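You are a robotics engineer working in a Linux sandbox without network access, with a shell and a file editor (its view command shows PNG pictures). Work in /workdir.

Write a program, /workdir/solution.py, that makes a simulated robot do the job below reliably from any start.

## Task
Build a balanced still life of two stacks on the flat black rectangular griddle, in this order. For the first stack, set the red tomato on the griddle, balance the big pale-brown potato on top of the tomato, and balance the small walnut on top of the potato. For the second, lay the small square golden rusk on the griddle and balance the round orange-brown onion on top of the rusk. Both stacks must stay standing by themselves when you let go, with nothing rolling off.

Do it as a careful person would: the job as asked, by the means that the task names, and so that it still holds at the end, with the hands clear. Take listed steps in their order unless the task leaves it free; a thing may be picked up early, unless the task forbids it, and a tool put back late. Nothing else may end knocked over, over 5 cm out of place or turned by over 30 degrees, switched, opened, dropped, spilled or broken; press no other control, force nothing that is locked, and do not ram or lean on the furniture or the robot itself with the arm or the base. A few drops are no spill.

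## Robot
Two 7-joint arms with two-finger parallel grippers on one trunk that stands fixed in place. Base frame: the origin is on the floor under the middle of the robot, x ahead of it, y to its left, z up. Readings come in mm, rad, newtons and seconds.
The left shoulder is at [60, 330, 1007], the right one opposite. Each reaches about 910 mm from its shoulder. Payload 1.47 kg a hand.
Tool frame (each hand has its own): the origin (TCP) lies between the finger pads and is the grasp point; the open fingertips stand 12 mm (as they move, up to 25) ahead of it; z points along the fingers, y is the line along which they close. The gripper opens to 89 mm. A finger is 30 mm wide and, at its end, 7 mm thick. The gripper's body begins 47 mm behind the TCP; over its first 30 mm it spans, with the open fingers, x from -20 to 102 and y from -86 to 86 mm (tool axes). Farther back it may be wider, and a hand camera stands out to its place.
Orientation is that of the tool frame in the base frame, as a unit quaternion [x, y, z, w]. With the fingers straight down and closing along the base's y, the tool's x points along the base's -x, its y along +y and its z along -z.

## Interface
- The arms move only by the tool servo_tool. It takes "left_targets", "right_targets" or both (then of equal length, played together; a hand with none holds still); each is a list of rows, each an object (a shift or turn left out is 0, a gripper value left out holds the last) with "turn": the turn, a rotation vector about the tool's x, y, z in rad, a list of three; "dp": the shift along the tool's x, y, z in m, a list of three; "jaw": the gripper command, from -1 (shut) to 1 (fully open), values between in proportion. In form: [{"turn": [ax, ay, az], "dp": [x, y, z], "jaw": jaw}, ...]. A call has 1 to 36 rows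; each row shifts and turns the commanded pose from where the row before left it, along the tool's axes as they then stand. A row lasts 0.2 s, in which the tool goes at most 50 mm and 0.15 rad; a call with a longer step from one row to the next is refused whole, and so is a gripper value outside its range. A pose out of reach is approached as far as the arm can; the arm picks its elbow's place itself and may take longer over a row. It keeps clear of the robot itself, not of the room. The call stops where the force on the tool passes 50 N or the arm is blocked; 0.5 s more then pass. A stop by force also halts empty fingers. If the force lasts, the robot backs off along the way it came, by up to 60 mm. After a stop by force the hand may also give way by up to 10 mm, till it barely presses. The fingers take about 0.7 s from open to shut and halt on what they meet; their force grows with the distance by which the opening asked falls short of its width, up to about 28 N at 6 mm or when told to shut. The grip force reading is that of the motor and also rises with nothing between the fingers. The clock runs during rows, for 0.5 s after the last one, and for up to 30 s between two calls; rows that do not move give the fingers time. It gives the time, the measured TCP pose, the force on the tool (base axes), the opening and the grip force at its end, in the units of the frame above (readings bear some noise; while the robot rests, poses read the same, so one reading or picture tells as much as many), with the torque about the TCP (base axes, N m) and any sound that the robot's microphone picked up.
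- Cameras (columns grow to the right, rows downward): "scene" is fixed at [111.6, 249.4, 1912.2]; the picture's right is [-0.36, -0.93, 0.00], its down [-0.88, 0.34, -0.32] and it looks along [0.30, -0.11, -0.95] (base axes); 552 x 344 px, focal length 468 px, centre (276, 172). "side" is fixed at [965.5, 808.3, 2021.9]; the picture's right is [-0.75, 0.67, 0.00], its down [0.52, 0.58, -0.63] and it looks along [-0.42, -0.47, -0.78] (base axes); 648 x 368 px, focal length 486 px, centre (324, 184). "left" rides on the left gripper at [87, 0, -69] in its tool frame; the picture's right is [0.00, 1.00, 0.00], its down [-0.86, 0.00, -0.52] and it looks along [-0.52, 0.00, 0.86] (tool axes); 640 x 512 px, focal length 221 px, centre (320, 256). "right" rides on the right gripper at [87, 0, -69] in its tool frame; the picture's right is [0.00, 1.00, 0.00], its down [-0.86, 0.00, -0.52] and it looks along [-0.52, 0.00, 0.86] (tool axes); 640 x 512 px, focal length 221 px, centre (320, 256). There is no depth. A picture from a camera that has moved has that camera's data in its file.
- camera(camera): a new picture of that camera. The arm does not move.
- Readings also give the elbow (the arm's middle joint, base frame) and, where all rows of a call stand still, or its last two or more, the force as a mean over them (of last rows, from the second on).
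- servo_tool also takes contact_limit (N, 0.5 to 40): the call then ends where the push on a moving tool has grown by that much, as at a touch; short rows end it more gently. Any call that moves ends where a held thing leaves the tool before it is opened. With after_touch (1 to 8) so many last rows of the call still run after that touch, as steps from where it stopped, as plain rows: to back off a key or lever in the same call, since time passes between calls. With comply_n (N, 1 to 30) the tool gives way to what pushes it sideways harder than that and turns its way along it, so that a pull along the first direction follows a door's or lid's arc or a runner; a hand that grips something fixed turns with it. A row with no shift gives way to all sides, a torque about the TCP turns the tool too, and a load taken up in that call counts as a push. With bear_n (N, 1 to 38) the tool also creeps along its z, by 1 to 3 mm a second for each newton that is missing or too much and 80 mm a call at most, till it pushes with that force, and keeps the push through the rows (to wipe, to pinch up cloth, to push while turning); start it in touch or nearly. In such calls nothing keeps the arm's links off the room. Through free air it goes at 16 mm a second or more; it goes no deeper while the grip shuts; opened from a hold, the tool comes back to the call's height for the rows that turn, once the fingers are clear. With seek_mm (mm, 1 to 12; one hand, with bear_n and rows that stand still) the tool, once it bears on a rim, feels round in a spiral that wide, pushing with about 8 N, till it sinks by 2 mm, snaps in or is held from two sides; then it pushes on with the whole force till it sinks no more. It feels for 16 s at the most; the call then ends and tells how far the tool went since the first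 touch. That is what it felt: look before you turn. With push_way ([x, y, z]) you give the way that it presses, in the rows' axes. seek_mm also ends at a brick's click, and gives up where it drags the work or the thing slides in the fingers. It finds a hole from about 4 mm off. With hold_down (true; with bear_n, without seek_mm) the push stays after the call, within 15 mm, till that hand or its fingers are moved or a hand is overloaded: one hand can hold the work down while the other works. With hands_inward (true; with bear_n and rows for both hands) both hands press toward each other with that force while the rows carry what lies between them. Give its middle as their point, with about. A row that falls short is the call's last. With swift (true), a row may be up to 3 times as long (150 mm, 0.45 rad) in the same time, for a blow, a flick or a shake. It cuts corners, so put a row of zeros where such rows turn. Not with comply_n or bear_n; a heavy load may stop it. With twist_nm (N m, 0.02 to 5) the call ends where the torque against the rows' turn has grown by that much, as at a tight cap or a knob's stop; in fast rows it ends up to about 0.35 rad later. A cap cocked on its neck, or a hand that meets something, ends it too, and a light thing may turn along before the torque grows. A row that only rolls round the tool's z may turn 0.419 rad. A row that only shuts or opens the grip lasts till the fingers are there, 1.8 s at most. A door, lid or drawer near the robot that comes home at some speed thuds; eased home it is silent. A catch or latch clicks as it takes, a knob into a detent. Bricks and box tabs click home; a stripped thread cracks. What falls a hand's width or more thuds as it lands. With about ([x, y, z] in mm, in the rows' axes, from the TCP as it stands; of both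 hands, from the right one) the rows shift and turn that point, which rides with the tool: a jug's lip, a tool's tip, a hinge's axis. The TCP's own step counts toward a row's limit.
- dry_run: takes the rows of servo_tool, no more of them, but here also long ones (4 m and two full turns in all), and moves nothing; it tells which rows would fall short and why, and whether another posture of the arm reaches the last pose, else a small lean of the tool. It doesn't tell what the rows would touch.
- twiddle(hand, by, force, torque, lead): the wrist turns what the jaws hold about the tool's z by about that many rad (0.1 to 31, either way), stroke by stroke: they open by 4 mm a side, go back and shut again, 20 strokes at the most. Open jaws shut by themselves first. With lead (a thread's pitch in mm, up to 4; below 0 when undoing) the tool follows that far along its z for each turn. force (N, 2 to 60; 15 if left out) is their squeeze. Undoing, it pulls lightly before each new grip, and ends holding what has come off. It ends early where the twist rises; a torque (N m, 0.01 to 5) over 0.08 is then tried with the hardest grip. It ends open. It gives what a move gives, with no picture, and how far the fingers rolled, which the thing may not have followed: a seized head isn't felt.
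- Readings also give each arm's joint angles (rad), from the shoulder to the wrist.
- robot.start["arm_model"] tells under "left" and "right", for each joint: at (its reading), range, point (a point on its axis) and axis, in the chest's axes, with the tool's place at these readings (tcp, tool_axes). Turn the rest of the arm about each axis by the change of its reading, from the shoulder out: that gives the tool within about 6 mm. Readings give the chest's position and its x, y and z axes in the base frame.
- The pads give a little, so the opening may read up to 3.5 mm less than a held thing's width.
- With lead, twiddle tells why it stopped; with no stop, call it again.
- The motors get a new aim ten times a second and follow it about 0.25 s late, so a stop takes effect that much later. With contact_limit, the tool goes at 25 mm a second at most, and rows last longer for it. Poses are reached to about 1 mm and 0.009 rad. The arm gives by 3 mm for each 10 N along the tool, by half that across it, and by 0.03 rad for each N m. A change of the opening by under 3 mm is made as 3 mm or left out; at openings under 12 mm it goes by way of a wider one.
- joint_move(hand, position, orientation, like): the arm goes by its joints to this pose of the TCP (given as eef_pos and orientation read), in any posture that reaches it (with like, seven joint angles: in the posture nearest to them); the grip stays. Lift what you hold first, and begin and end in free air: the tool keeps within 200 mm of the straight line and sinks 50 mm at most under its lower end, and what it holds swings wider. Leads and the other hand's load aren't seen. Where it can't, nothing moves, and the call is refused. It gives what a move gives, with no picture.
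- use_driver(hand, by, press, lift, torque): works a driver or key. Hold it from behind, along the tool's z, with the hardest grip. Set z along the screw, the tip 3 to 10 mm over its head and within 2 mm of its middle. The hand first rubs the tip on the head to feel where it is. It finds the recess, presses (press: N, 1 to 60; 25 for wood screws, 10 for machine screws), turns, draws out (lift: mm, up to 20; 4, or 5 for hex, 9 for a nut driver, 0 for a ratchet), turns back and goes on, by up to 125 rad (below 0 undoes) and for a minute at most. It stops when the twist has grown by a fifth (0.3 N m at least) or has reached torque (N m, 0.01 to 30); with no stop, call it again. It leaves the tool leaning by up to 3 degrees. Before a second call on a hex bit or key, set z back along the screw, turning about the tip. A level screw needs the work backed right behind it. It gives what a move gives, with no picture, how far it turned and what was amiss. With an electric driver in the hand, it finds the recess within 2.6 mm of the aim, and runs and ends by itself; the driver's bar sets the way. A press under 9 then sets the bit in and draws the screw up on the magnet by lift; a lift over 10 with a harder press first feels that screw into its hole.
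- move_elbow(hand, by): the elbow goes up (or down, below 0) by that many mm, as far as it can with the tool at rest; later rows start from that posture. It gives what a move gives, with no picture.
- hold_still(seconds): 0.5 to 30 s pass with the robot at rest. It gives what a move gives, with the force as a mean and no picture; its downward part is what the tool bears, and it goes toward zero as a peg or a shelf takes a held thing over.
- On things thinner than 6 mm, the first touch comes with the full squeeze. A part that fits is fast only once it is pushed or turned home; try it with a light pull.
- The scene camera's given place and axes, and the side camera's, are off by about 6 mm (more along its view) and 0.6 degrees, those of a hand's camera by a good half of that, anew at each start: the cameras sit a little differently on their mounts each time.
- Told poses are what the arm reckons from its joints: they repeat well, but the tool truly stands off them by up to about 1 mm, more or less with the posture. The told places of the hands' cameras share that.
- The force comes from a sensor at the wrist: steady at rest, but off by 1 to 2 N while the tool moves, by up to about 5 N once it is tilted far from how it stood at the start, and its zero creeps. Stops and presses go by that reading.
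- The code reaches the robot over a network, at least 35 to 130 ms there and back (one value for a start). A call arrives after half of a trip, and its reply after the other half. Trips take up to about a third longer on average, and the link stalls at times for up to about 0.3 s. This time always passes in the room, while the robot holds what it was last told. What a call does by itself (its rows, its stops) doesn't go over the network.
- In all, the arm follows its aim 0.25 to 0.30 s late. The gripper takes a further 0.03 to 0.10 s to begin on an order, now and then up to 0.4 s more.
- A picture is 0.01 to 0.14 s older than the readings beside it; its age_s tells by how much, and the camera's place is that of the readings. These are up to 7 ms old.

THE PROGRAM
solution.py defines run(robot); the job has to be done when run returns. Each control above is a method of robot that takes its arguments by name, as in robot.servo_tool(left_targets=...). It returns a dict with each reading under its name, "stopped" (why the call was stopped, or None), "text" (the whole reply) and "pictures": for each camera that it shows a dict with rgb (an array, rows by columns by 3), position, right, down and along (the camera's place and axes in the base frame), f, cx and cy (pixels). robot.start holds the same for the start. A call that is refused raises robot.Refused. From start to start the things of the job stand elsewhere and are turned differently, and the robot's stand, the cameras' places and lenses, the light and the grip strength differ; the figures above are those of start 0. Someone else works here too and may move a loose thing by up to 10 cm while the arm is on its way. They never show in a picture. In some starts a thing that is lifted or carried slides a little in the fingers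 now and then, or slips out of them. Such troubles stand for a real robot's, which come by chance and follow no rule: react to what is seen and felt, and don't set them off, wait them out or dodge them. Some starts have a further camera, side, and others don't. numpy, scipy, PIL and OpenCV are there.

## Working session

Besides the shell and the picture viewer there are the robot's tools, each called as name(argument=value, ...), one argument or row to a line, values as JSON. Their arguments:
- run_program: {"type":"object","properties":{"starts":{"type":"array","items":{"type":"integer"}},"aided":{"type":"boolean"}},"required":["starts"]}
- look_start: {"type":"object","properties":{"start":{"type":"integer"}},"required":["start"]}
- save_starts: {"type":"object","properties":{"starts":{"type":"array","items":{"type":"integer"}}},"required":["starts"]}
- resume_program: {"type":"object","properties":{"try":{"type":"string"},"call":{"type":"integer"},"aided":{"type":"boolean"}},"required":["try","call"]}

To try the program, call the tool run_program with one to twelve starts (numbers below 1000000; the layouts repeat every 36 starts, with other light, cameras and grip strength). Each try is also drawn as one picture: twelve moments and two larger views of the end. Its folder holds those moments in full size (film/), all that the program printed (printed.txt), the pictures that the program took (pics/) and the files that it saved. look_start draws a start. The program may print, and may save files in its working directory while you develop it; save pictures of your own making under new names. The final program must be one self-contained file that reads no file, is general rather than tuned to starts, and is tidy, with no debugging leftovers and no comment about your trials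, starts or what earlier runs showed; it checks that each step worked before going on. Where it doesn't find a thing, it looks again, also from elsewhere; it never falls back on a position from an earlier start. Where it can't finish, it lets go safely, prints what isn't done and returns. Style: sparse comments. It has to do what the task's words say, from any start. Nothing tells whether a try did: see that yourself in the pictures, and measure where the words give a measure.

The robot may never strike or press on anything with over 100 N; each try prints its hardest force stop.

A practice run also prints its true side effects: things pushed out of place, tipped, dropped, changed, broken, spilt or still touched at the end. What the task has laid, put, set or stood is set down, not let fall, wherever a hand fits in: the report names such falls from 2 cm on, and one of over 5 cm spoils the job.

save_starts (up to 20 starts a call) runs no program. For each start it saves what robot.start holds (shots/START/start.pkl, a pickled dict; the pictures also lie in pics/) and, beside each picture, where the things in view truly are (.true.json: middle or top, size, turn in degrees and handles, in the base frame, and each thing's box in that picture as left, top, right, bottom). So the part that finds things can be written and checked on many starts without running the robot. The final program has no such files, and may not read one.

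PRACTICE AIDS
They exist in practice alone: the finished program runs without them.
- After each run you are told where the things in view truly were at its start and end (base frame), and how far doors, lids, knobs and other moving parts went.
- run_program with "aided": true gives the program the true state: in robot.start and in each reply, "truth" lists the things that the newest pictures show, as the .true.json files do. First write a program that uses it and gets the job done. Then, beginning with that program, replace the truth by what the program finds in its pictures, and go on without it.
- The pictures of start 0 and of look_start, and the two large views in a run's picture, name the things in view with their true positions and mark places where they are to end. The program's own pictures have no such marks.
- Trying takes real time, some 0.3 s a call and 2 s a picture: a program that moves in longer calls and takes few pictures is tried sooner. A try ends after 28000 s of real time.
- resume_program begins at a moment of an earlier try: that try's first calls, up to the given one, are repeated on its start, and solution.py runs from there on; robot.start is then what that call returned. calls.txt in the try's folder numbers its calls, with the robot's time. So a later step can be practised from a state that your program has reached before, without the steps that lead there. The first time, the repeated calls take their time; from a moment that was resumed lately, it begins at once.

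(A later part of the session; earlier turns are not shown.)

View /workdir/dev/v.png

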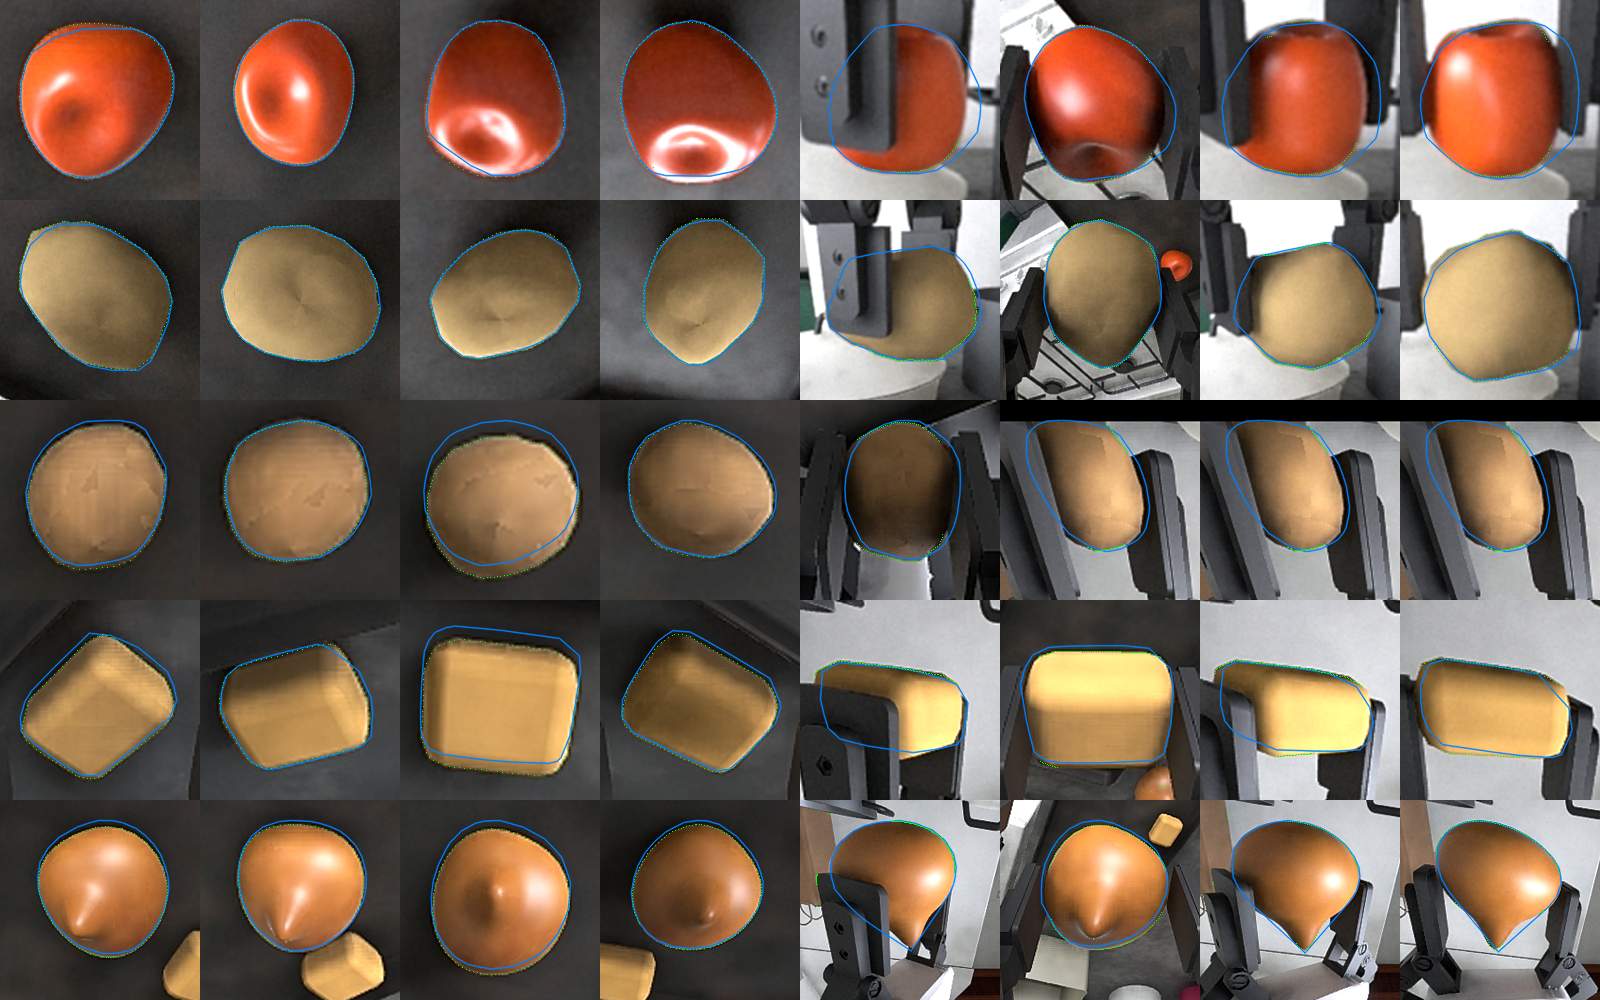

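```bash
cd /workdir/dev; cat build.sh; wc -l src/*; cat src/a_head.py; cut -c1-200 src/b_things.py
```

```text
cd /workdir/dev; cat src/*.py > prog.py; cat prog.py $1 > ../solution.py
  121 src/a_head.py
  101 src/b_things.py
  147 src/c_arm.py
   83 src/d_view.py
   83 src/e_find.py
  138 src/f_fit.py
  136 src/g_room.py
  809 total
"""Builds two balanced stacks on the griddle: tomato, potato, walnut; then rusk, onion.

Lengths are in mm and angles in rad. A frame is a place with a rotation matrix.
"""
from dataclasses import dataclass, field
from functools import cached_property
from itertools import combinations

import cv2
import numpy as np
from scipy import ndimage
from scipy.spatial import ConvexHull
from scipy.spatial.transform import Rotation

UP = np.array([0.0, 0.0, 1.0])
CORNERS = np.array(list(np.ndindex(2, 2, 2)))
FINGERS_DOWN = np.diag([1.0, -1.0, -1.0])
CAMERA_IN_TOOL = np.array([87.0, 0.0, -69.0])
FULL_GAP = 88.8
LENS_SPREAD = np.array([2.5, 2.5, 3.0, 0.007, 0.007, 0.007, 0.3])
SPIN_LIMIT = 2.45
WRIST_REACH = (215.0, 628.0)
GRIDDLE = np.array([420.0, 200.0, 22.0])
GRIDDLE_FLOOR = 4.0


class Setback(Exception):
    """A step did not work out; the job goes on from a fresh look."""


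# ---------------------------------------------------------------- geometry

def unit(v):
    return v / np.linalg.norm(v, axis=-1, keepdims=True)


def wrap(angle):
    return (angle + np.pi) % (2 * np.pi) - np.pi


def heading(v):
    return np.arctan2(v[1], v[0])


def level(angle):
    return np.array([np.cos(angle), np.sin(angle), 0.0])


def directions(count):
    z = 1 - (2 * np.arange(count) + 1) / count
    angle = np.arange(count) * np.pi * (3 - np.sqrt(5))
    return np.c_[np.sqrt(1 - z ** 2) * np.cos(angle), np.sqrt(1 - z ** 2) * np.sin(angle), z]


def turned(vector):
    return cv2.Rodrigues(np.asarray(vector, float))[0]


def yawed(angle):
    return turned(UP * angle)


def turn_of(rot):
    return Rotation.from_matrix(rot).as_rotvec()


def swing(a, b):
    """Rotation vector of the shortest turn from direction a to direction b."""
    axis = np.cross(a, b)
    sine = np.linalg.norm(axis)
    return axis / sine * np.arctan2(sine, a @ b) if sine > 1e-9 else np.zeros(3)


def tool_axes(yaw, tilt=0.0):
    """Camera side toward yaw; a positive tilt points the fingers that way, camera on top."""
    return yawed(yaw) @ turned([0, -tilt, 0]) @ FINGERS_DOWN


def fingertip(gap):
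    """How far the fingertips stand ahead of the TCP; they swing on 55 mm links."""
    return np.sqrt(55.0 ** 2 - (gap / 2 - 9.0) ** 2) - 30.0


@dataclass
class Frame:
    pos: np.ndarray = field(default_factory=lambda: np.zeros(3))
    rot: np.ndarray = field(default_factory=lambda: np.eye(3))

    def __matmul__(self, other):
        return Frame(self.pos + self.rot @ other.pos, self.rot @ other.rot)

    def inverse(self):
        return Frame(-self.rot.T @ self.pos, self.rot.T)

    def to_outer(self, points):
        return points @ self.rot.T + self.pos

    def to_inner(self, points):
        return (points - self.pos) @ self.rot

    def shifted(self, by):
        return Frame(self.pos + by, self.rot)

    def moved(self, x=0.0, z=0.0):
        return self.shifted(self.rot @ [x, 0.0, z])

    def nudged(self, step):
        return Frame(self.pos + step[:3], turned(step[3:]) @ self.rot)

    def apart(self, other):
        return np.linalg.norm(self.pos - other.pos), np.linalg.norm(turn_of(self.rot.T @ other.rot))

    @property
    def yaw(self):
        return heading(turned(swing(self.rot[:, 2], UP)) @ self.rot[:, 0])

    @property
    def tilt(self):
        return np.arccos(np.clip(self.rot[2, 2], -1, 1))


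# ---------------------------------------------------------------- the things

# Corners of each convex shape in 0.1 mm, as the thing rests on a level top; of the rusk, one eighth.
SHAPES = {
    "tomato": """
        -113,-7,-213 -60,-102,-212 -113,-83,-208 14,104,-207 -2,-135,-205 -51,124,-205 -104,88,-201 -146,-42,-199
        -70,-146,-198 63,-105,-196 82,91,-195 48,153,-189 -156,-93,-182 119,-53,-181 -17,-189,-177 69,-150,-176
        122,78,-176 -155,68,-174 -74,170,-174 -118,-152,-174 5,198,-162 -187,-50,-155 120,139,-151 -76,-201,-142
        94,177,-140 -114,182,-139 141,-111,-138 154,86,-129 -73,217,-124 -149,-169,-123 -153,150,-122 171,-17,-119
        -190,-120,-112 97,-186,-112 -10,-231,-104 38,224,-96 127,164,-95 -202,48,-87 62,-222,-86 -81,-228,-80
        -189,118,-77 -143,-194,-77 -145,188,-72 -183,-161,-59 161,125,-41 80,211,-40 161,-166,-34 -45,237,-27
        -92,228,-25 203,-23,-24 53,-240,-14 2,233,-8 -141,-205,-3 -31,-248,2 98,-218,4 127,164,7 -141,197,7
        -174,165,18 46,209,38 -200,124,38 193,50,41 204,-102,43 0,216,53 -98,209,55 160,-169,60 210,-54,62
        -186,-150,65 164,96,72 205,-12,81 -231,-38,84 93,164,85 -220,46,86 137,124,91 -102,-210,105 32,-222,108
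        -205,75,108 59,165,114 183,-109,114 91,-198,121 -34,-217,122 140,-160,140 -203,-100,147 -212,14,152
        158,22,154 -109,136,157 -38,-175,175 154,-93,180 -147,85,183 -156,-85,189 -176,4,192 121,26,199 -133,66,199
        144,-40,199 -86,96,200 -3,99,204 43,70,215 22,-125,216 75,29,225 92,-31,230 82,-73,230""",
    "potato": """
        207,-146,-245 -114,185,-244 271,-88,-240 101,-206,-239 -287,80,-238 -108,-204,-237 -14,188,-236 213,115,-234
        255,67,-232 -285,-6,-228 231,-171,-217 350,103,-178 366,-14,-174 -162,-274,-171 236,207,-170 -281,-177,-169
        -343,97,-166 -153,231,-161 -379,0,-142 356,-124,-116 68,282,-115 385,121,-101 421,0,-87 -312,-222,-84
        -175,258,-83 184,275,-83 -272,212,-81 307,210,-81 385,127,-81 4,294,-79 217,-258,-74 -424,-5,-73
        -261,-258,-72 316,-218,-71 44,-295,-70 -181,-291,-44 -301,-229,-29 -294,210,14 7,295,15 184,245,17
        -391,-1,27 413,-5,27 329,-227,31 -167,268,36 394,-133,39 -363,-124,40 -295,187,50 161,-279,59 -287,-213,61
        -4,-277,114 -1,255,116 379,-5,117 -150,226,120 291,-202,122 -318,-106,129 372,-123,131 158,-261,137
        35,-238,166 184,160,175 237,103,179 288,-88,179 -104,179,181 -241,75,188 -195,-146,191 224,-130,194
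        96,-178,204 -256,-89,205 -271,-4,208 -156,4,237 -138,-62,245""",
    "walnut": """
        83,79,-151 112,-46,-150 53,-99,-149 22,91,-147 -109,46,-135 -82,-77,-132 -117,-23,-128 161,-2,-113
        -2,-127,-111 69,134,-101 129,91,-98 81,-135,-97 -154,54,-89 161,-70,-87 -58,137,-63 -74,-135,-59 -179,10,-43
        185,7,-42 94,-143,-40 -170,-55,-37 6,-156,-36 137,108,-20 84,145,10 4,154,11 127,-113,14 -134,-113,15
        -135,107,15 -185,12,17 162,-60,17 -69,-140,24 146,88,41 -155,-60,65 -71,123,68 68,122,79 -111,-103,79
        -109,84,86 131,16,102 124,-53,103 61,-98,106 -4,-106,109 -22,83,125 -104,-32,128 -50,0,147 -17,-52,149
        29,14,150""",
    "rusk": """
        226,99,40 143,179,42 202,156,53 155,158,94 201,115,96 142,98,120""",
    "onion": """
        -127,-62,-301 -27,-145,-297 -11,43,-296 -148,71,-284 -173,-144,-282 -211,-21,-273 115,5,-270 -70,-218,-270
        -34,176,-266 -235,-148,-243 -19,-260,-239 95,182,-239 -126,-250,-235 -146,203,-233 167,-159,-231
        113,-221,-228 -266,-55,-228 -244,98,-225 -214,-210,-212 13,273,-208 231,-43,-207 -275,-121,-194
        -14,-296,-189 -150,256,-187 -171,-256,-183 -44,292,-181 -206,221,-177 224,151,-176 -293,-12,-174
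        -259,-179,-167 88,-291,-166 242,-181,-157 177,-254,-157 -114,295,-153 -285,87,-153 -111,-291,-151
        155,259,-151 -294,-92,-145 -253,184,-139 -185,264,-134 10,322,-134 -217,-230,-132 290,35,-125 103,304,-116
        275,-185,-114 203,-260,-101 -76,319,-101 205,248,-100 10,-313,-99 -281,124,-97 -225,232,-91 275,163,-83
        -282,-116,-82 -93,-293,-77 -147,291,-76 -193,-236,-66 -21,325,-61 142,-293,-58 325,-64,-58 84,315,-57
        317,63,-57 -288,-4,-52 294,-171,-44 -84,310,-41 186,265,-38 -238,187,-37 -273,98,-36 230,-242,-26
        266,186,-26 -158,260,-6 330,-34,0 7,-285,0 52,300,7 309,-133,12 318,52,25 153,261,29 125,-264,32 -32,280,34
        234,191,42 265,-181,43 315,-67,50 188,-215,66 290,63,72 284,-112,81 99,230,83 224,-146,108 279,-45,109
        211,119,113 251,3,128 -101,-51,296""",
}


@dataclass(eq=False)
class Thing:
    name: str
    hue: float
    hues: tuple
    saturation: float
    wobble: float          # how much its resting tilt varies
    free_tilt: float       # up to this tilt it is set down just as it lay
    seat: tuple = None     # x and y of the flat on its top, and that flat's normal
    base: "Thing" = None

    def __post_init__(self):
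        self.shape = np.array(SHAPES[self.name].replace(",", " ").split(), float).reshape(-1, 3) / 10
        if self.name == "rusk":
            self.shape = np.vstack([self.shape * signs for signs in 2 * CORNERS - 1])
        hull = ConvexHull(self.shape)
        self.faces = hull.equations
        wedges = self.shape[hull.simplices]
        self.mass_centre = np.average(wedges.sum(1) / 4, axis=0, weights=abs(np.linalg.det(wedges)))
        self.rest_height = -self.shape[:, 2].min()
        self.width = np.ptp(self.shape, axis=0) @ [0.4, 0.4, 0.2]
        self.skin = self.surface(np.zeros(3), directions(300))

    def surface(self, inside, ways):
        """Where rays from a point inside leave the shape."""
        depth = -(self.faces[:, :3] @ inside + self.faces[:, 3])
        return inside + ways * (depth / np.maximum(ways @ self.faces[:, :3].T, 1e-9)).min(-1, keepdims=True)

    def underside(self, frame):
        """The direction, in its own axes, that is to point down when it is set down."""
        return -frame.rot[2] if frame.tilt < self.free_tilt else -UP * np.sign(frame.rot[2, 2])

    def top(self, frame):
        """Point and normal of the flat that is uppermost in that frame."""
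        x, y, normal = self.seat if frame.rot[2, 2] > 0 else (*self.mass_centre[:2], -UP)
        point = self.surface(np.array([x, y, 0.0]), UP * np.sign(normal[2]))
        return frame.to_outer(point), frame.rot @ unit(np.array(normal))


def make_things():
    """The things in the order in which they are set down."""
    tomato = Thing("tomato", 12.5, (-12, 20), 0.77, 0.02, 0.0, (-2.5, -1.0, (-0.15, -0.02, 1.0)))
    potato = Thing("potato", 35.8, (30, 46), 0.43, 0.02, 0.0, (3.0, 0.0, (0.11, 0.07, 1.0)), tomato)
    walnut = Thing("walnut", 30.0, (22, 37), 0.46, 0.05, np.pi, base=potato)
    rusk = Thing("rusk", 33.7, (29.5, 43), 0.57, 0.01, 0.0, (0.0, 0.0, UP))
    onion = Thing("onion", 24.9, (17, 30), 0.62, 0.07, 0.4, base=rusk)
    return [tomato, potato, walnut, rusk, onion]
```

```bash
cd /workdir/dev; cat src/c_arm.py src/d_view.py
```

```text
# ---------------------------------------------------------------- arms

class Arm:
    """One arm: its kinematics, its moves and its camera."""

    def __init__(self, robot, side):
        self.robot, self.side, self.reply = robot, side, robot.start
        model = robot.start["arm_model"][side]
        chest = Frame(np.array(robot.start["chest position"]), np.array(robot.start["chest axes"]).T)
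        self.zero, self.limits = np.array(model["at"]), np.array(model["range"])
        self.pivots = chest.to_outer(np.array(model["point"]))
        self.axes = unit(np.array(model["axis"]) @ chest.rot.T)
        self.tool_at_zero = Frame(chest.to_outer(np.array(model["tcp"])), self.tool.rot)
        self.shoulder = self.pivots[0]
        self.roll_sign = -np.sign(self.axes[6] @ self.tool.rot[:, 2])
        self.aim = self.tool
        self.lens_error = np.zeros(7)

    def reading(self, name):
        return np.array(self.reply[f"{self.side}_{name}"], float)

    @property
    def tool(self):
        return Frame(self.reading("eef_pos"), Rotation.from_quat(self.reading("orientation")).as_matrix())

    @property
    def gap(self):
        return float(self.reading("finger_gap"))

    def forward(self, joints):
        moved, pivots, axes = Frame(), [], []
        for pivot, axis, angle in zip(self.pivots, self.axes, joints - self.zero):
            pivots.append(moved.to_outer(pivot))
            axes.append(moved.rot @ axis)
            rot = turned(axis * angle)
            moved = moved @ Frame(pivot - rot @ pivot, rot)
        return moved @ self.tool_at_zero, np.array(pivots), np.array(axes)

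    def bearing(self, pos):
        return heading(pos - self.shoulder)

    def split(self, frame):
        """The tool's lean from the vertical, and its spin away from 'camera outward'."""
        lean = swing(-UP, frame.rot[:, 2])
        return lean, wrap(heading(turned(-lean) @ frame.rot[:, 0]) - self.bearing(frame.pos))

    def wrist(self, frame):
        """Where the wrist joint stands for that tool frame, near enough for planning."""
        axis = frame.rot[:, 2]
        flange = frame.pos - 247.0 * axis
        out = level(self.bearing(flange)) + 0.3 * UP * np.linalg.norm(axis[:2])
        return flange - 76.0 * unit(out - axis * (out @ axis))

    def reaches(self, frame):
        span = self.wrist(frame) - self.shoulder
        return (np.linalg.norm(span) < WRIST_REACH[1] and np.linalg.norm(span) > WRIST_REACH[0]
                and np.linalg.norm(span[:2]) > 90 and abs(self.split(frame)[1]) < SPIN_LIMIT)

    def elbow(self, wrist):
        span = wrist - self.shoulder
        length = np.linalg.norm(span)
        along = np.clip((298.0 ** 2 - 351.0 ** 2 + length ** 2) / (2 * length), -298, 298)
        way = span / length
        return self.shoulder + along * way + np.sqrt(298.0 ** 2 - along ** 2) * unit(UP - way * way[2])

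    def posture(self, frame):
        """Joint angles for that tool frame with the elbow straight up."""
        joints = np.array([self.axes[0, 2] * self.bearing(frame.pos), 0, 0, 1.5, 0, 1.5,
                           self.roll_sign * self.split(frame)[1]])
        free = [0, 1, 3, 4, 5, 6]
        for _ in range(30):
            tool, pivots, axes = self.forward(joints)
            miss = np.r_[(frame.pos - tool.pos) / 300, turn_of(frame.rot @ tool.rot.T)]
            slope = np.c_[np.cross(axes, tool.pos - pivots) / 300, axes].T[:, free]
            joints[free] += np.clip(np.linalg.solve(slope.T @ slope + 1e-3 * np.eye(6), slope.T @ miss), -0.3, 0.3)
        return np.clip(joints, *self.limits.T)

    def between(self, start, goal, shares, spin=None):
        """Frames on the straight way, the spin staying inside the last joint's range."""
        (lean0, spin0), (lean1, spin1) = self.split(start), self.split(goal)
        if spin is not None:
            spin0 = spin + wrap(spin0 - spin)
        frames = []
        for s in shares:
            pos = start.pos + s * (goal.pos - start.pos)
            yaw = self.bearing(pos) + spin0 + s * (spin1 - spin0)
            frames.append(Frame(pos, turned(lean0 + s * (lean1 - lean0)) @ tool_axes(yaw)))
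        return frames

    def take(self, reply):
        self.reply = reply
        offset, angle = self.aim.apart(self.tool)
        if reply["stopped"] or offset > 2.5 or angle > 0.02:
            self.aim = self.tool
        return not reply["stopped"]

    def play(self, rows, **options):
        for first in range(0, len(rows), 36):
            reply = self.robot.servo_tool(**{f"{self.side}_targets": rows[first:first + 36]}, **options)
            if reply["stopped"]:
                break
        return self.take(reply)

    def move(self, goal, step=45.0, gap=None, rest=1, **options):
        """An eased straight move; tells whether the tool arrived."""
        spin = self.roll_sign * self.reading("joint angles")[6]
        probe = [self.aim] + self.between(self.aim, goal, np.linspace(0, 1, 9)[1:], spin)
        length, angle = np.sum([a.apart(b) for a, b in zip(probe, probe[1:])], axis=0)
        count = max(1, int(np.ceil(1.3 * max(length / step, angle / min(0.13, step / 200)))))
        while True:
            t = np.arange(1, count + 1) / count
            frames = [self.aim] + self.between(self.aim, goal, t - np.sin(2 * np.pi * t) * 0.04, spin)
            steps = [a.inverse() @ b for a, b in zip(frames, frames[1:])]
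            if all(s.apart(Frame())[0] < 49 and s.apart(Frame())[1] < 0.147 for s in steps):
                break
            count += 1
        rows = [{"dp": (s.pos / 1000).tolist(), "turn": turn_of(s.rot).tolist()} for s in steps]
        if gap is not None:
            rows[0]["jaw"] = self.jaw(gap)
        self.aim = goal
        unhindered = self.play(rows + [{}] * rest, **options)
        offset, angle = goal.apart(self.tool)
        return unhindered and offset < 4 and angle < 0.04

    def move_by_joints(self, goal):
        """Also brings the elbow up and the last joint away from its ends."""
        try:
            self.take(self.robot.joint_move(
                hand=self.side, position=goal.pos.tolist(), like=self.posture(goal).tolist(),
                orientation=Rotation.from_matrix(goal.rot).as_quat().tolist()))
        except self.robot.Refused:
            pass
        return goal.apart(self.tool)[0] < 10 or self.move(goal)

    @staticmethod
    def jaw(gap):
        return float(np.clip(2 * gap / FULL_GAP - 1, -1, 1))

    def set_gap(self, gap, step=3.2):
        count = max(1, int(abs(gap - self.gap) / step))
        gaps = np.linspace(self.gap, gap, count + 1)[1:]
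        self.play([{"jaw": self.jaw(g)} for g in gaps] + [{}] * 3)

    def look(self):
        return View(self.robot.camera(camera=self.side)["pictures"][self.side], self)


# ---------------------------------------------------------------- pictures

class View:
    """A white-balanced picture with its camera; a hand's view also knows what the gripper hides."""

    def __init__(self, picture, arm=None):
        self.arm, self.f = arm, picture["f"]
        self.centre = np.array([picture["cx"], picture["cy"]]) - 0.5
        axes = np.stack([picture["right"], picture["down"], picture["along"]], axis=1)
        self.told = Frame(np.array(picture["position"], float), axes)
        self.tool, self.gap = (arm.tool, arm.gap) if arm else (None, None)
        rgb = picture["rgb"].astype(np.float32)
        sample = rgb[::3, ::3].reshape(-1, 3)
        sample = sample[(sample.max(1) < 245) & (sample.mean(1) > 30)]
        self.rgb = rgb / np.median(sample / sample.mean(1, keepdims=True), axis=0)
        self.size = np.array(rgb.shape[1::-1])

    def camera(self):
        return self.told @ Frame().nudged(self.arm.lens_error[:6]) if self.arm else self.told

    def project(self, points):
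        local = self.camera().to_inner(points)
        return self.centre + self.f * local[..., :2] / np.maximum(local[..., 2:], 1.0)

    def sights(self, pixels):
        flat = (np.asarray(pixels, float) - self.centre) / self.f
        return unit(np.concatenate([flat, np.ones_like(flat[..., :1])], axis=-1))

    def rays(self, pixels):
        return self.sights(pixels) @ self.camera().rot.T

    def sample(self, image, points, outside=0.0):
        pixels = self.project(points).astype(np.float32)
        return cv2.remap(image, pixels[..., 0], pixels[..., 1], cv2.INTER_LINEAR, borderValue=(outside,) * 3)

    def cover(self, bodies, grow=0):
        """Mask of the pixels that these convex bodies take up."""
        mask = np.zeros(self.size[::-1], np.uint8)
        for points in bodies:
            depth = self.camera().to_inner(points)[:, 2]
            if (depth > 10).sum() > 2:
                pixels = np.clip(self.project(points[depth > 10]), -3000, 3000)
                cv2.fillConvexPoly(mask, cv2.convexHull(np.round(pixels).astype(np.int32)), 1)
        return cv2.dilate(mask, np.ones((2 * grow + 1,) * 2, np.uint8)) if grow else mask

    @cached_property
    def unhidden(self):
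        if self.arm is None:
            return np.ones(self.size[::-1], np.uint8)
        boxes = hand_boxes(self.gap)[:6]
        mask = 1 - self.cover([self.tool.to_outer(lo + CORNERS * (hi - lo)) for lo, hi in boxes], 3)
        mask[int(self.centre[1] + 0.62 * self.f):] = 0
        return mask

    @cached_property
    def shades(self):
        """Log brightness, with the unhidden mask as a second channel."""
        return np.dstack([cv2.GaussianBlur(np.log(self.rgb.mean(2) + 12), (0, 0), 0.9), self.unhidden])

    @cached_property
    def colours(self):
        """Hue in degrees, saturation and chroma."""
        smooth = cv2.GaussianBlur(self.rgb, (0, 0), 0.7)
        hue, _, value = cv2.split(cv2.cvtColor(smooth, cv2.COLOR_RGB2HSV))
        chroma = value - smooth.min(2)
        return (hue + 180) % 360 - 180, chroma / (value + 4), chroma


def hand_boxes(gap):
    """The hand as boxes in the tool frame: fingers first, then links, body, camera and wrist."""
    half, tip = gap / 2, fingertip(gap)
    right = [([-15.5, half, tip - 52], [15.5, half + 7, tip]),
             ([-10, half, tip - 52], [10, half + 14, tip - 8]),
             ([-19, half - 6, tip - 75], [19, half + 26, tip - 48])]
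    left = [([lo[0], -hi[1], lo[2]], [hi[0], -lo[1], hi[2]]) for lo, hi in right]
    rest = [([-20, -min(86, half + 48), -85], [20, min(86, half + 48), -47]),
            ([-40, -70, -155], [40, 70, -72]),
            ([62, -24, -100], [108, 24, -47]),
            ([0, -14, -160], [80, 14, -85]),
            ([-48, -48, -300], [48, 48, -150])]
    return np.array(right + left + rest, float)
```

```bash
cd /workdir/dev; cat src/e_find.py src/f_fit.py src/g_room.py
```

```text
# ---------------------------------------------------------------- finding the things

@dataclass
class Blob:
    view: View
    ray: np.ndarray
    width: float
    mismatch: float

    def doubt(self, thing, place):
        """How badly this blob fits the thing if it stands at that place."""
        offset = place - self.view.camera().pos
        distance = max(offset @ self.ray, 1.0)
        aside = np.linalg.norm(offset - distance * self.ray) / (5 + 0.012 * distance)
        return self.mismatch + aside ** 2 + (np.log(self.width * distance / thing.width) / 0.15) ** 2

    def on_plane(self, height):
        origin = self.view.camera().pos
        return origin + self.ray * (height - origin[2]) / min(self.ray[2], -0.05)


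def colour_mask(thing, view, leeway=0.0):
    hue, saturation, chroma = view.colours
    mask = ((hue > thing.hues[0] - leeway) & (hue < thing.hues[1] + leeway) & (chroma > 9)
            & (saturation > (0.55 - 0.015 * leeway) * thing.saturation))
    return cv2.morphologyEx(mask.astype(np.uint8), cv2.MORPH_OPEN, np.ones((3, 3), np.uint8))


def find_blobs(thing, view):
    count, labels, stats, _ = cv2.connectedComponentsWithStats(colour_mask(thing, view), connectivity=4)
    blobs = []
    for k in np.flatnonzero(stats[1:, cv2.CC_STAT_AREA] >= 20) + 1:
        rows, columns = np.nonzero(labels == k)
        hull = cv2.convexHull(np.c_[columns, rows].astype(np.int32))
        area = cv2.contourArea(hull) + cv2.arcLength(hull, True) / 2
        rays = view.rays(np.c_[columns, rows])
        solid = (rays @ view.camera().rot[:, 2]) ** 3 / view.f ** 2
        ray = unit(solid @ rays)
        spread = np.linalg.eigvalsh(np.cov(rays.T, aweights=solid))
        mismatch = (((np.median(view.colours[0][rows, columns]) - thing.hue) / 2.2) ** 2
                    + ((np.median(view.colours[1][rows, columns]) - thing.saturation) / 0.06) ** 2
                    + (max(0.0, np.sqrt(spread[2] / max(spread[1], 1e-12)) - 1.6) / 0.2) ** 2
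                    + (max(0.0, 0.85 - len(rows) / area) / 0.08) ** 2)
        if mismatch < 20:
            blobs.append(Blob(view, ray, 2 * np.sqrt(solid.mean() * area / np.pi), mismatch))
    return blobs


def crossing(blobs):
    origins = [b.view.camera().pos for b in blobs]
    across = [np.eye(3) - np.outer(b.ray, b.ray) for b in blobs]
    return np.linalg.solve(sum(across) + 1e-6 * np.eye(3), sum(a @ o for a, o in zip(across, origins)))


def backing(thing, blobs, place):
    """Sums over the views how well each bears out the thing at that place."""
    best = {}
    for blob in blobs:
        best[id(blob.view)] = max(best.get(id(blob.view), 0.0), 1 - blob.doubt(thing, place) / 22)
    return sum(best.values())


def gather_blobs(things, views):
    return {thing: [blob for view in views for blob in find_blobs(thing, view)] for thing in things}


def counter_height(blobs):
    """The level on which the things stand, from those that two views agree on."""
    levels = []
    for thing, own in blobs.items():
        places = [crossing(pair) for pair in combinations(own, 2) if abs(pair[0].ray @ pair[1].ray) < 0.99]
        scores = [backing(thing, own, place) for place in places]
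        if scores and max(scores) > 1.1:
            levels.append(places[int(np.argmax(scores))][2] - thing.rest_height)
    return float(np.median(levels)) if len(levels) >= 2 else None


def likeliest_place(thing, blobs, floor, allowed=lambda place: True):
    places = [place for place in (b.on_plane(floor + thing.rest_height) for b in blobs) if allowed(place)]
    scores = [backing(thing, blobs, place) for place in places]
    return places[int(np.argmax(scores))] if scores and max(scores) > 0.45 else None


# ---------------------------------------------------------------- exact poses from outlines

@dataclass
class Outline:
    view: View
    rays: np.ndarray
    share: float


def trace(thing, view, frame, others, slack):
    """The free part of the thing's outline, looked for within slack of that frame."""
    depth = view.camera().to_inner(frame.pos)[2]
    if depth < 50:
        return None
    body = [frame.to_outer(thing.shape)]
    free = view.unhidden & (1 - view.cover(others, 3)) & view.cover(body, int(slack * view.f / depth) + 7)
    free[[0, -1]], free[:, [0, -1]] = 0, 0
    count, labels = cv2.connectedComponents(colour_mask(thing, view, 7.0) & free, connectivity=4)
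    overlap = np.bincount(labels[view.cover(body) > 0], minlength=count + 1)[1:]
    if overlap.max() < 25:
        return None
    blob = (labels == overlap.argmax() + 1).astype(np.uint8)
    contour = max(cv2.findContours(blob, cv2.RETR_EXTERNAL, cv2.CHAIN_APPROX_NONE)[0], key=len)[:, 0]
    smooth = ndimage.gaussian_filter1d(contour.astype(float), 2.5, axis=0, mode="wrap")
    outward = unit((np.roll(smooth, 1, axis=0) - np.roll(smooth, -1, axis=0))[:, ::-1] * [1, -1] + 1e-9)
    offsets = np.arange(-5, 5.01, 0.25)
    probes = (smooth[:, None] + offsets[:, None] * outward[:, None]).astype(np.float32)
    warmth = cv2.remap(view.rgb[..., 0] - view.rgb[..., 2], probes, None, cv2.INTER_LINEAR)
    fall = -ndimage.gaussian_filter(warmth, (1.0, 2.5), order=(0, 1), mode=("wrap", "nearest")) * 4
    peak = offsets[fall.argmax(1)]
    weight = np.maximum(fall - 0.5 * fall.max(1, keepdims=True), 0) * (abs(offsets - peak[:, None]) < 2) + 1e-9
    edge = smooth + outward * (weight @ offsets / weight.sum(1))[:, None]
    good = (fall.max(1) > 3.5) & (abs(peak) < 3.6) & (cv2.erode(free, np.ones((5, 5)))[tuple(contour.T[::-1])] > 0)
    if good.sum() < 15:
        return None
    hull = cv2.convexHull(edge[good].astype(np.float32))
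    inset = np.array([cv2.pointPolygonTest(hull, tuple(point), True) for point in edge[good]])
    points = edge[good][inset < 0.6 + 0.3 * view.f / depth]
    share = min(1.0, len(points) / (2.8 * thing.width * view.f / depth))
    return Outline(view, view.sights(points[::len(points) // 130 + 1]), share)


class Track:
    """One stay of a thing at one place: its outlines, the frame that fits them and what was expected."""

    def __init__(self, thing, frame, spread, outlines=()):
        self.thing, self.frame, self.expected = thing, frame, frame
        self.spread, self.outlines = np.array(spread), list(outlines)
        self.cost = self.error = np.inf

    @property
    def body(self):
        return self.frame.to_outer(self.thing.shape)

    def misfit(self, outline):
        """How far the outline lies outside the body, with its slopes by pose and by lens error."""
        view, rays = outline.view, outline.rays
        camera = view.camera()
        local = camera.to_inner(self.body)
        flat = local[:, :2] / np.maximum(local[:, 2:], 1.0)
        rim = local[cv2.convexHull(flat.astype(np.float32), returnPoints=False)[:, 0]]
        along = np.roll(rim, -1, axis=0) - rim
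        normals = unit(np.cross(along, rim) + 1e-12)
        nearest = (rays @ normals.T).argmax(1)
        rim, along, normals = rim[nearest], along[nearest], normals[nearest]
        across = np.cross(rays, normals)
        touch = rim + along * np.clip(-(rim * across).sum(1) / ((along * across).sum(1) + 1e-9), 0, 1)[:, None]
        pixel = touch[:, 2] / view.f
        error = (rays * normals).sum(1) * np.linalg.norm(touch, axis=1) - view.arm.lens_error[6] * pixel
        outward = normals @ camera.rot.T
        lever = camera.to_outer(touch) - self.frame.pos
        return error, np.c_[-outward, np.cross(outward, lever), normals, np.cross(touch, normals), -pixel]

    def equations(self, softness):
        """Robust normal equations; each picture may be shifted and swollen a little by itself."""
        offset = np.r_[self.frame.pos - self.expected.pos, turn_of(self.frame.rot @ self.expected.rot.T)]
        matrix, vector = np.zeros((13, 13)), np.zeros(13)
        matrix[:6, :6], vector[:6] = np.diag(self.spread ** -2.0), offset / self.spread ** 2
        self.cost, errors = vector[:6] @ offset, []
        for outline in self.outlines:
            error, slopes = self.misfit(outline)
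            pixel = -slopes[:, 12].mean()
            noise = np.hypot(0.17, 0.15 * pixel)
            worth = 20 * outline.share / len(error) / noise ** 2
            own = slopes[:, [6, 7, 12]] * [0.35 + 0.1 * pixel, 0.35 + 0.1 * pixel, 0.15]
            rest = error
            for scale in (softness + 0.6 + noise, softness + 1.6 * noise):
                weight = worth / (1 + (rest / scale) ** 2)
                solver = np.linalg.solve(own.T * weight @ own + np.eye(3), own.T * weight)
                rest = error - own @ (solver @ error)
            matrix += slopes.T * weight @ (slopes - own @ (solver @ slopes))
            vector += slopes.T * weight @ rest
            self.cost += worth * scale ** 2 * np.log1p((rest / scale) ** 2).sum() + np.sum((solver @ error) ** 2)
            errors.append(np.percentile(abs(rest), 70) / noise)
        self.error = np.median(errors) if errors else np.inf
        return matrix, vector

    def fit(self, softening=(6, 3, 2, 1, 0.5, 0.2, 0, 0, 0)):
        for softness in softening:
            matrix, vector = self.equations(softness)
            self.frame = self.frame.nudged(-np.linalg.solve(matrix[:6, :6], vector[:6]))
        self.equations(0)
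        return self


def calibrate(arm, tracks):
    """Fits the hand camera's error together with the poses of the things that it has seen."""
    for softness in (2, 1, 0.5, 0.2, 0, 0):
        matrix, vector, parts = np.diag(LENS_SPREAD ** -2), arm.lens_error / LENS_SPREAD ** 2, []
        for track in tracks:
            m, v = track.equations(softness)
            parts.append(np.linalg.solve(m[:6, :6], np.c_[m[:6, 6:], v[:6]]))
            matrix += m[6:, 6:] - m[6:, :6] @ parts[-1][:, :7]
            vector += v[6:] - m[6:, :6] @ parts[-1][:, 7]
        step = -np.linalg.solve(matrix, vector)
        arm.lens_error = arm.lens_error + step
        for track, part in zip(tracks, parts):
            track.frame = track.frame.nudged(-part @ np.r_[step, 1])


def best_pose(thing, place, outlines, resting=True):
    """Tries all turns about the vertical and, if the thing does not seem upright, all other poses."""
    nearest = sorted(outlines, key=lambda o: np.linalg.norm(o.view.told.pos - place) / np.sqrt(o.share))[:5]

    def best_of(turns, spread):
        tracks = [Track(thing, Frame(place, rot), spread, nearest).fit((5, 2, 1, 0.5)) for rot in turns]
        tracks = sorted(tracks, key=lambda track: track.cost)[:4]
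        return min((Track(thing, Frame(place, t.expected.rot), spread, outlines).fit() for t in tracks),
                   key=lambda track: track.cost)

    yaws = [yawed(angle) for angle in np.arange(18) * np.pi / 9]
    upright = best_of(yaws, [30, 30, 2.5 if resting else 30, thing.wobble, thing.wobble, 1.0])
    if upright.error < 1.25 or not resting:
        return upright
    lying = best_of([yaw @ turned(swing(way, UP)) for way in directions(16) for yaw in yaws[::3]], [30] * 3 + [1] * 3)
    return lying if lying.cost < 0.7 * upright.cost - 10 else upright


# ---------------------------------------------------------------- the counter and what stands on it

def depth_points(view, others, floor):
    """Points that this view and its neighbours agree on, by a sweep of level planes."""
    def pinhole(v):
        return np.array([[v.f, 0, v.centre[0]], [0, v.f, v.centre[1]], [0, 0, 1]]) @ v.camera().rot.T

    def mean(image):
        return cv2.blur(image, (7, 7))

    own, seen = cv2.split(view.shades[::2, ::2])
    own_mean = mean(own)
    own_spread = mean(own * own) - own_mean ** 2
    eye, to_ray = view.camera().pos, np.linalg.inv(pinhole(view)) @ np.diag([2, 2, 1])
    drops = 1 / np.linspace(1 / (eye[2] - floor + 900), 1 / (eye[2] - floor - 230), 90)
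    scores = np.zeros((len(drops), *own.shape), np.float32)
    for score, drop in zip(scores, drops):
        count = np.zeros_like(own)
        for other in others:
            warp = pinhole(other) @ (drop * np.eye(3) - np.outer(eye - other.camera().pos, UP)) @ to_ray
            shade, shown = cv2.split(cv2.warpPerspective(
                other.shades, warp, own.shape[::-1], flags=cv2.INTER_LINEAR | cv2.WARP_INVERSE_MAP))
            shade_mean, shown = mean(shade), mean(shown) > 0.999
            spread = own_spread + mean(shade * shade) - shade_mean ** 2
            likeness = 2 * (mean(shade * own) - shade_mean * own_mean) / (spread + 2e-4)
            score += shown * np.maximum(likeness / (1 + 4 * (shade_mean - own_mean) ** 2), 0) ** 2
            count += shown
        score /= np.maximum(count, 2.5)
    best, top = scores.argmax(0), scores.max(0)
    scores[abs(np.arange(len(drops))[:, None, None] - best) <= 4] = 0
    rows, columns = np.nonzero((top > 0.5) & (scores.max(0) < 0.8 * top) & (mean(seen) > 0.999))
    rays = view.rays(2 * np.c_[columns, rows])
    steep = rays[:, 2] < -0.35
    return eye + rays[steep] * (drops[best[rows, columns]][steep] / -rays[steep, 2])[:, None]


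def tall_points(views, floor, area, cell=7.0):
    """The tops of everything that stands higher than the griddle, where two views bear it out."""
    shape = ((area[1] - area[0]) // cell).astype(int)
    heights = np.zeros((len(views), *shape))
    for height, view in zip(heights, views):
        others = sorted(views, key=lambda other: np.linalg.norm(other.told.pos - view.told.pos))
        points = depth_points(view, others[1:5], floor)
        cells = ((points[:, :2] - area[0]) // cell).astype(int)
        inside = ((cells >= 0) & (cells < shape)).all(1)
        np.maximum.at(height, tuple(cells[inside].T), points[inside, 2] - floor)
    height = np.sort(heights, axis=0)[-2]
    labels, _ = ndimage.label(height > 42, np.ones((3, 3)))
    tall = (labels > 0) & (np.bincount(labels.ravel())[labels] > 5)
    return np.c_[area[0] + (np.argwhere(tall) + 0.5) * cell, floor + height[tall]]


def find_griddle(views, floor, middle, cell=2.0, span=500):
    """Fits the rim, a line that is brighter than the wall inside it; gives its frame, or None."""
    steps = (np.arange(span) - span / 2) * cell
    x, y = np.meshgrid(middle[0] + steps, middle[1] + steps)
    plane = np.dstack([x, y, np.full_like(x, floor + GRIDDLE[2])])
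    slopes, count = np.zeros((span, span, 2), np.float32), np.zeros((span, span, 1), np.float32)
    for view in views:
        shade, shown = cv2.split(view.sample(view.shades, plane))
        shown = cv2.erode(shown, np.ones((3, 3)))[..., None] > 0.999
        slope = np.dstack(np.gradient(shade)[::-1])
        slopes += shown * slope / (np.linalg.norm(slope, axis=2, keepdims=True) + 0.03)
        count += shown
    slopes /= count + 0.5
    half = np.round((GRIDDLE[:2] / 2 - 4) / cell).astype(int)
    best, found = 0.0, None
    for angle in np.radians(np.arange(0, 180, 0.75)):
        rot = yawed(angle)[:2, :2]
        warp = np.c_[rot, (np.eye(2) - rot) @ [span / 2, span / 2]]
        own = cv2.warpAffine(slopes, warp, (span, span), flags=cv2.INTER_LINEAR | cv2.WARP_INVERSE_MAP)
        own = own @ rot.astype(np.float32)
        ends, sides = cv2.blur(own[..., 0], (1, 2 * half[1] - 7)), cv2.blur(own[..., 1], (2 * half[0] - 7, 1))
        score = sum(np.sqrt(np.maximum(sign * np.roll(edge, -sign * by, axis), 0)) / 4
                    for edge, by, axis in ((ends, half[0], 1), (sides, half[1], 0)) for sign in (1, -1))
        if score.max() > best:
            row, column = np.unravel_index(score.argmax(), score.shape)
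            best, found = score.max(), Frame(np.r_[middle[:2] + rot @ steps[[column, row]], floor], yawed(angle))
    return found if best > 0.5 else None


class Room:
    """What is known of the counter, and how close the arm comes to it."""

    def __init__(self, arm, floor):
        self.arm, self.floor = arm, floor
        self.griddle, self.tall, self.tracks = None, np.zeros((0, 3)), {}

    def note_tall(self, tops):
        """Keeps what is neither food nor robot, as columns down to the counter."""
        keep = np.hypot(tops[:, 0] - self.arm.shoulder[0], abs(tops[:, 1]) - abs(self.arm.shoulder[1])) > 130
        for thing, track in self.tracks.items():
            outside = (track.frame.to_inner(tops) @ thing.faces[:, :3].T + thing.faces[:, 3]).max(1)
            keep &= outside > 22
        columns = (tops[keep, None] - np.arange(0, 240, 18)[:, None] * UP).reshape(-1, 3)
        self.tall = columns[columns[:, 2] > self.floor + 10]

    def on_griddle(self, place, margin=0.0):
        return bool(self.griddle) and (abs(self.griddle.to_inner(place)[:2]) < GRIDDLE[:2] / 2 - margin).all()

    def ground(self, place):
        return self.floor + GRIDDLE_FLOOR * self.on_griddle(place)

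    def bodies(self, but):
        return [track.body for thing, track in self.tracks.items() if thing is not but]

    def obstacles(self, *but):
        points = [self.tall] + [t.frame.to_outer(t.thing.skin) for t in self.tracks.values() if t.thing not in but]
        if self.griddle:
            corners = np.array([[1, 1, 2], [-1, 1, 2], [-1, -1, 2], [1, -1, 2]]) * GRIDDLE / 2
            rim = np.vstack([np.linspace(a, b, 70) for a, b in zip(corners, np.roll(corners, 1, axis=0))])
            points += [self.griddle.to_outer(rim * [1, 1, share]) for share in (1.0, 0.5)]
        return np.vstack(points)

    def clearance(self, tool, gap, points, load=None):
        """Least distance from the hand, the arm and a load (thing, frame in the tool) to the points."""
        boxes = hand_boxes(gap)
        local = tool.to_inner(points)
        local = local[(abs(local - [30, 0, -130]) < [120, 130, 220]).all(1)]
        outside = np.maximum(boxes[:, 0] - local[:, None], local[:, None] - boxes[:, 1])
        distances = [np.linalg.norm(np.maximum(outside, 0), axis=2) + np.minimum(outside.max(2), 0)]
        bulk = boxes[6:, :1] + CORNERS * (boxes[6:, 1:] - boxes[6:, :1])
        distances.append(tool.to_outer(bulk)[..., 2] - self.floor - GRIDDLE_FLOOR)
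        if load:
            thing, frame = load
            near = frame.to_inner(local[np.linalg.norm(local - frame.pos, axis=1) < 85])
            distances.append((near @ thing.faces[:, :3].T + thing.faces[:, 3]).max(1))
        wrist = self.arm.wrist(tool)
        joints = [self.arm.shoulder, self.arm.elbow(wrist), wrist, tool.moved(z=-247).pos]
        high = points[points[:, 2] > self.floor + 90]
        for a, b in zip(joints, joints[1:]):
            share = np.clip((high - a) @ (b - a) / ((b - a) @ (b - a)), 0, 1)
            distances.append(np.linalg.norm(high - a - share[:, None] * (b - a), axis=1) - 65)
        return min(d.min(initial=40.0) for d in distances)
```

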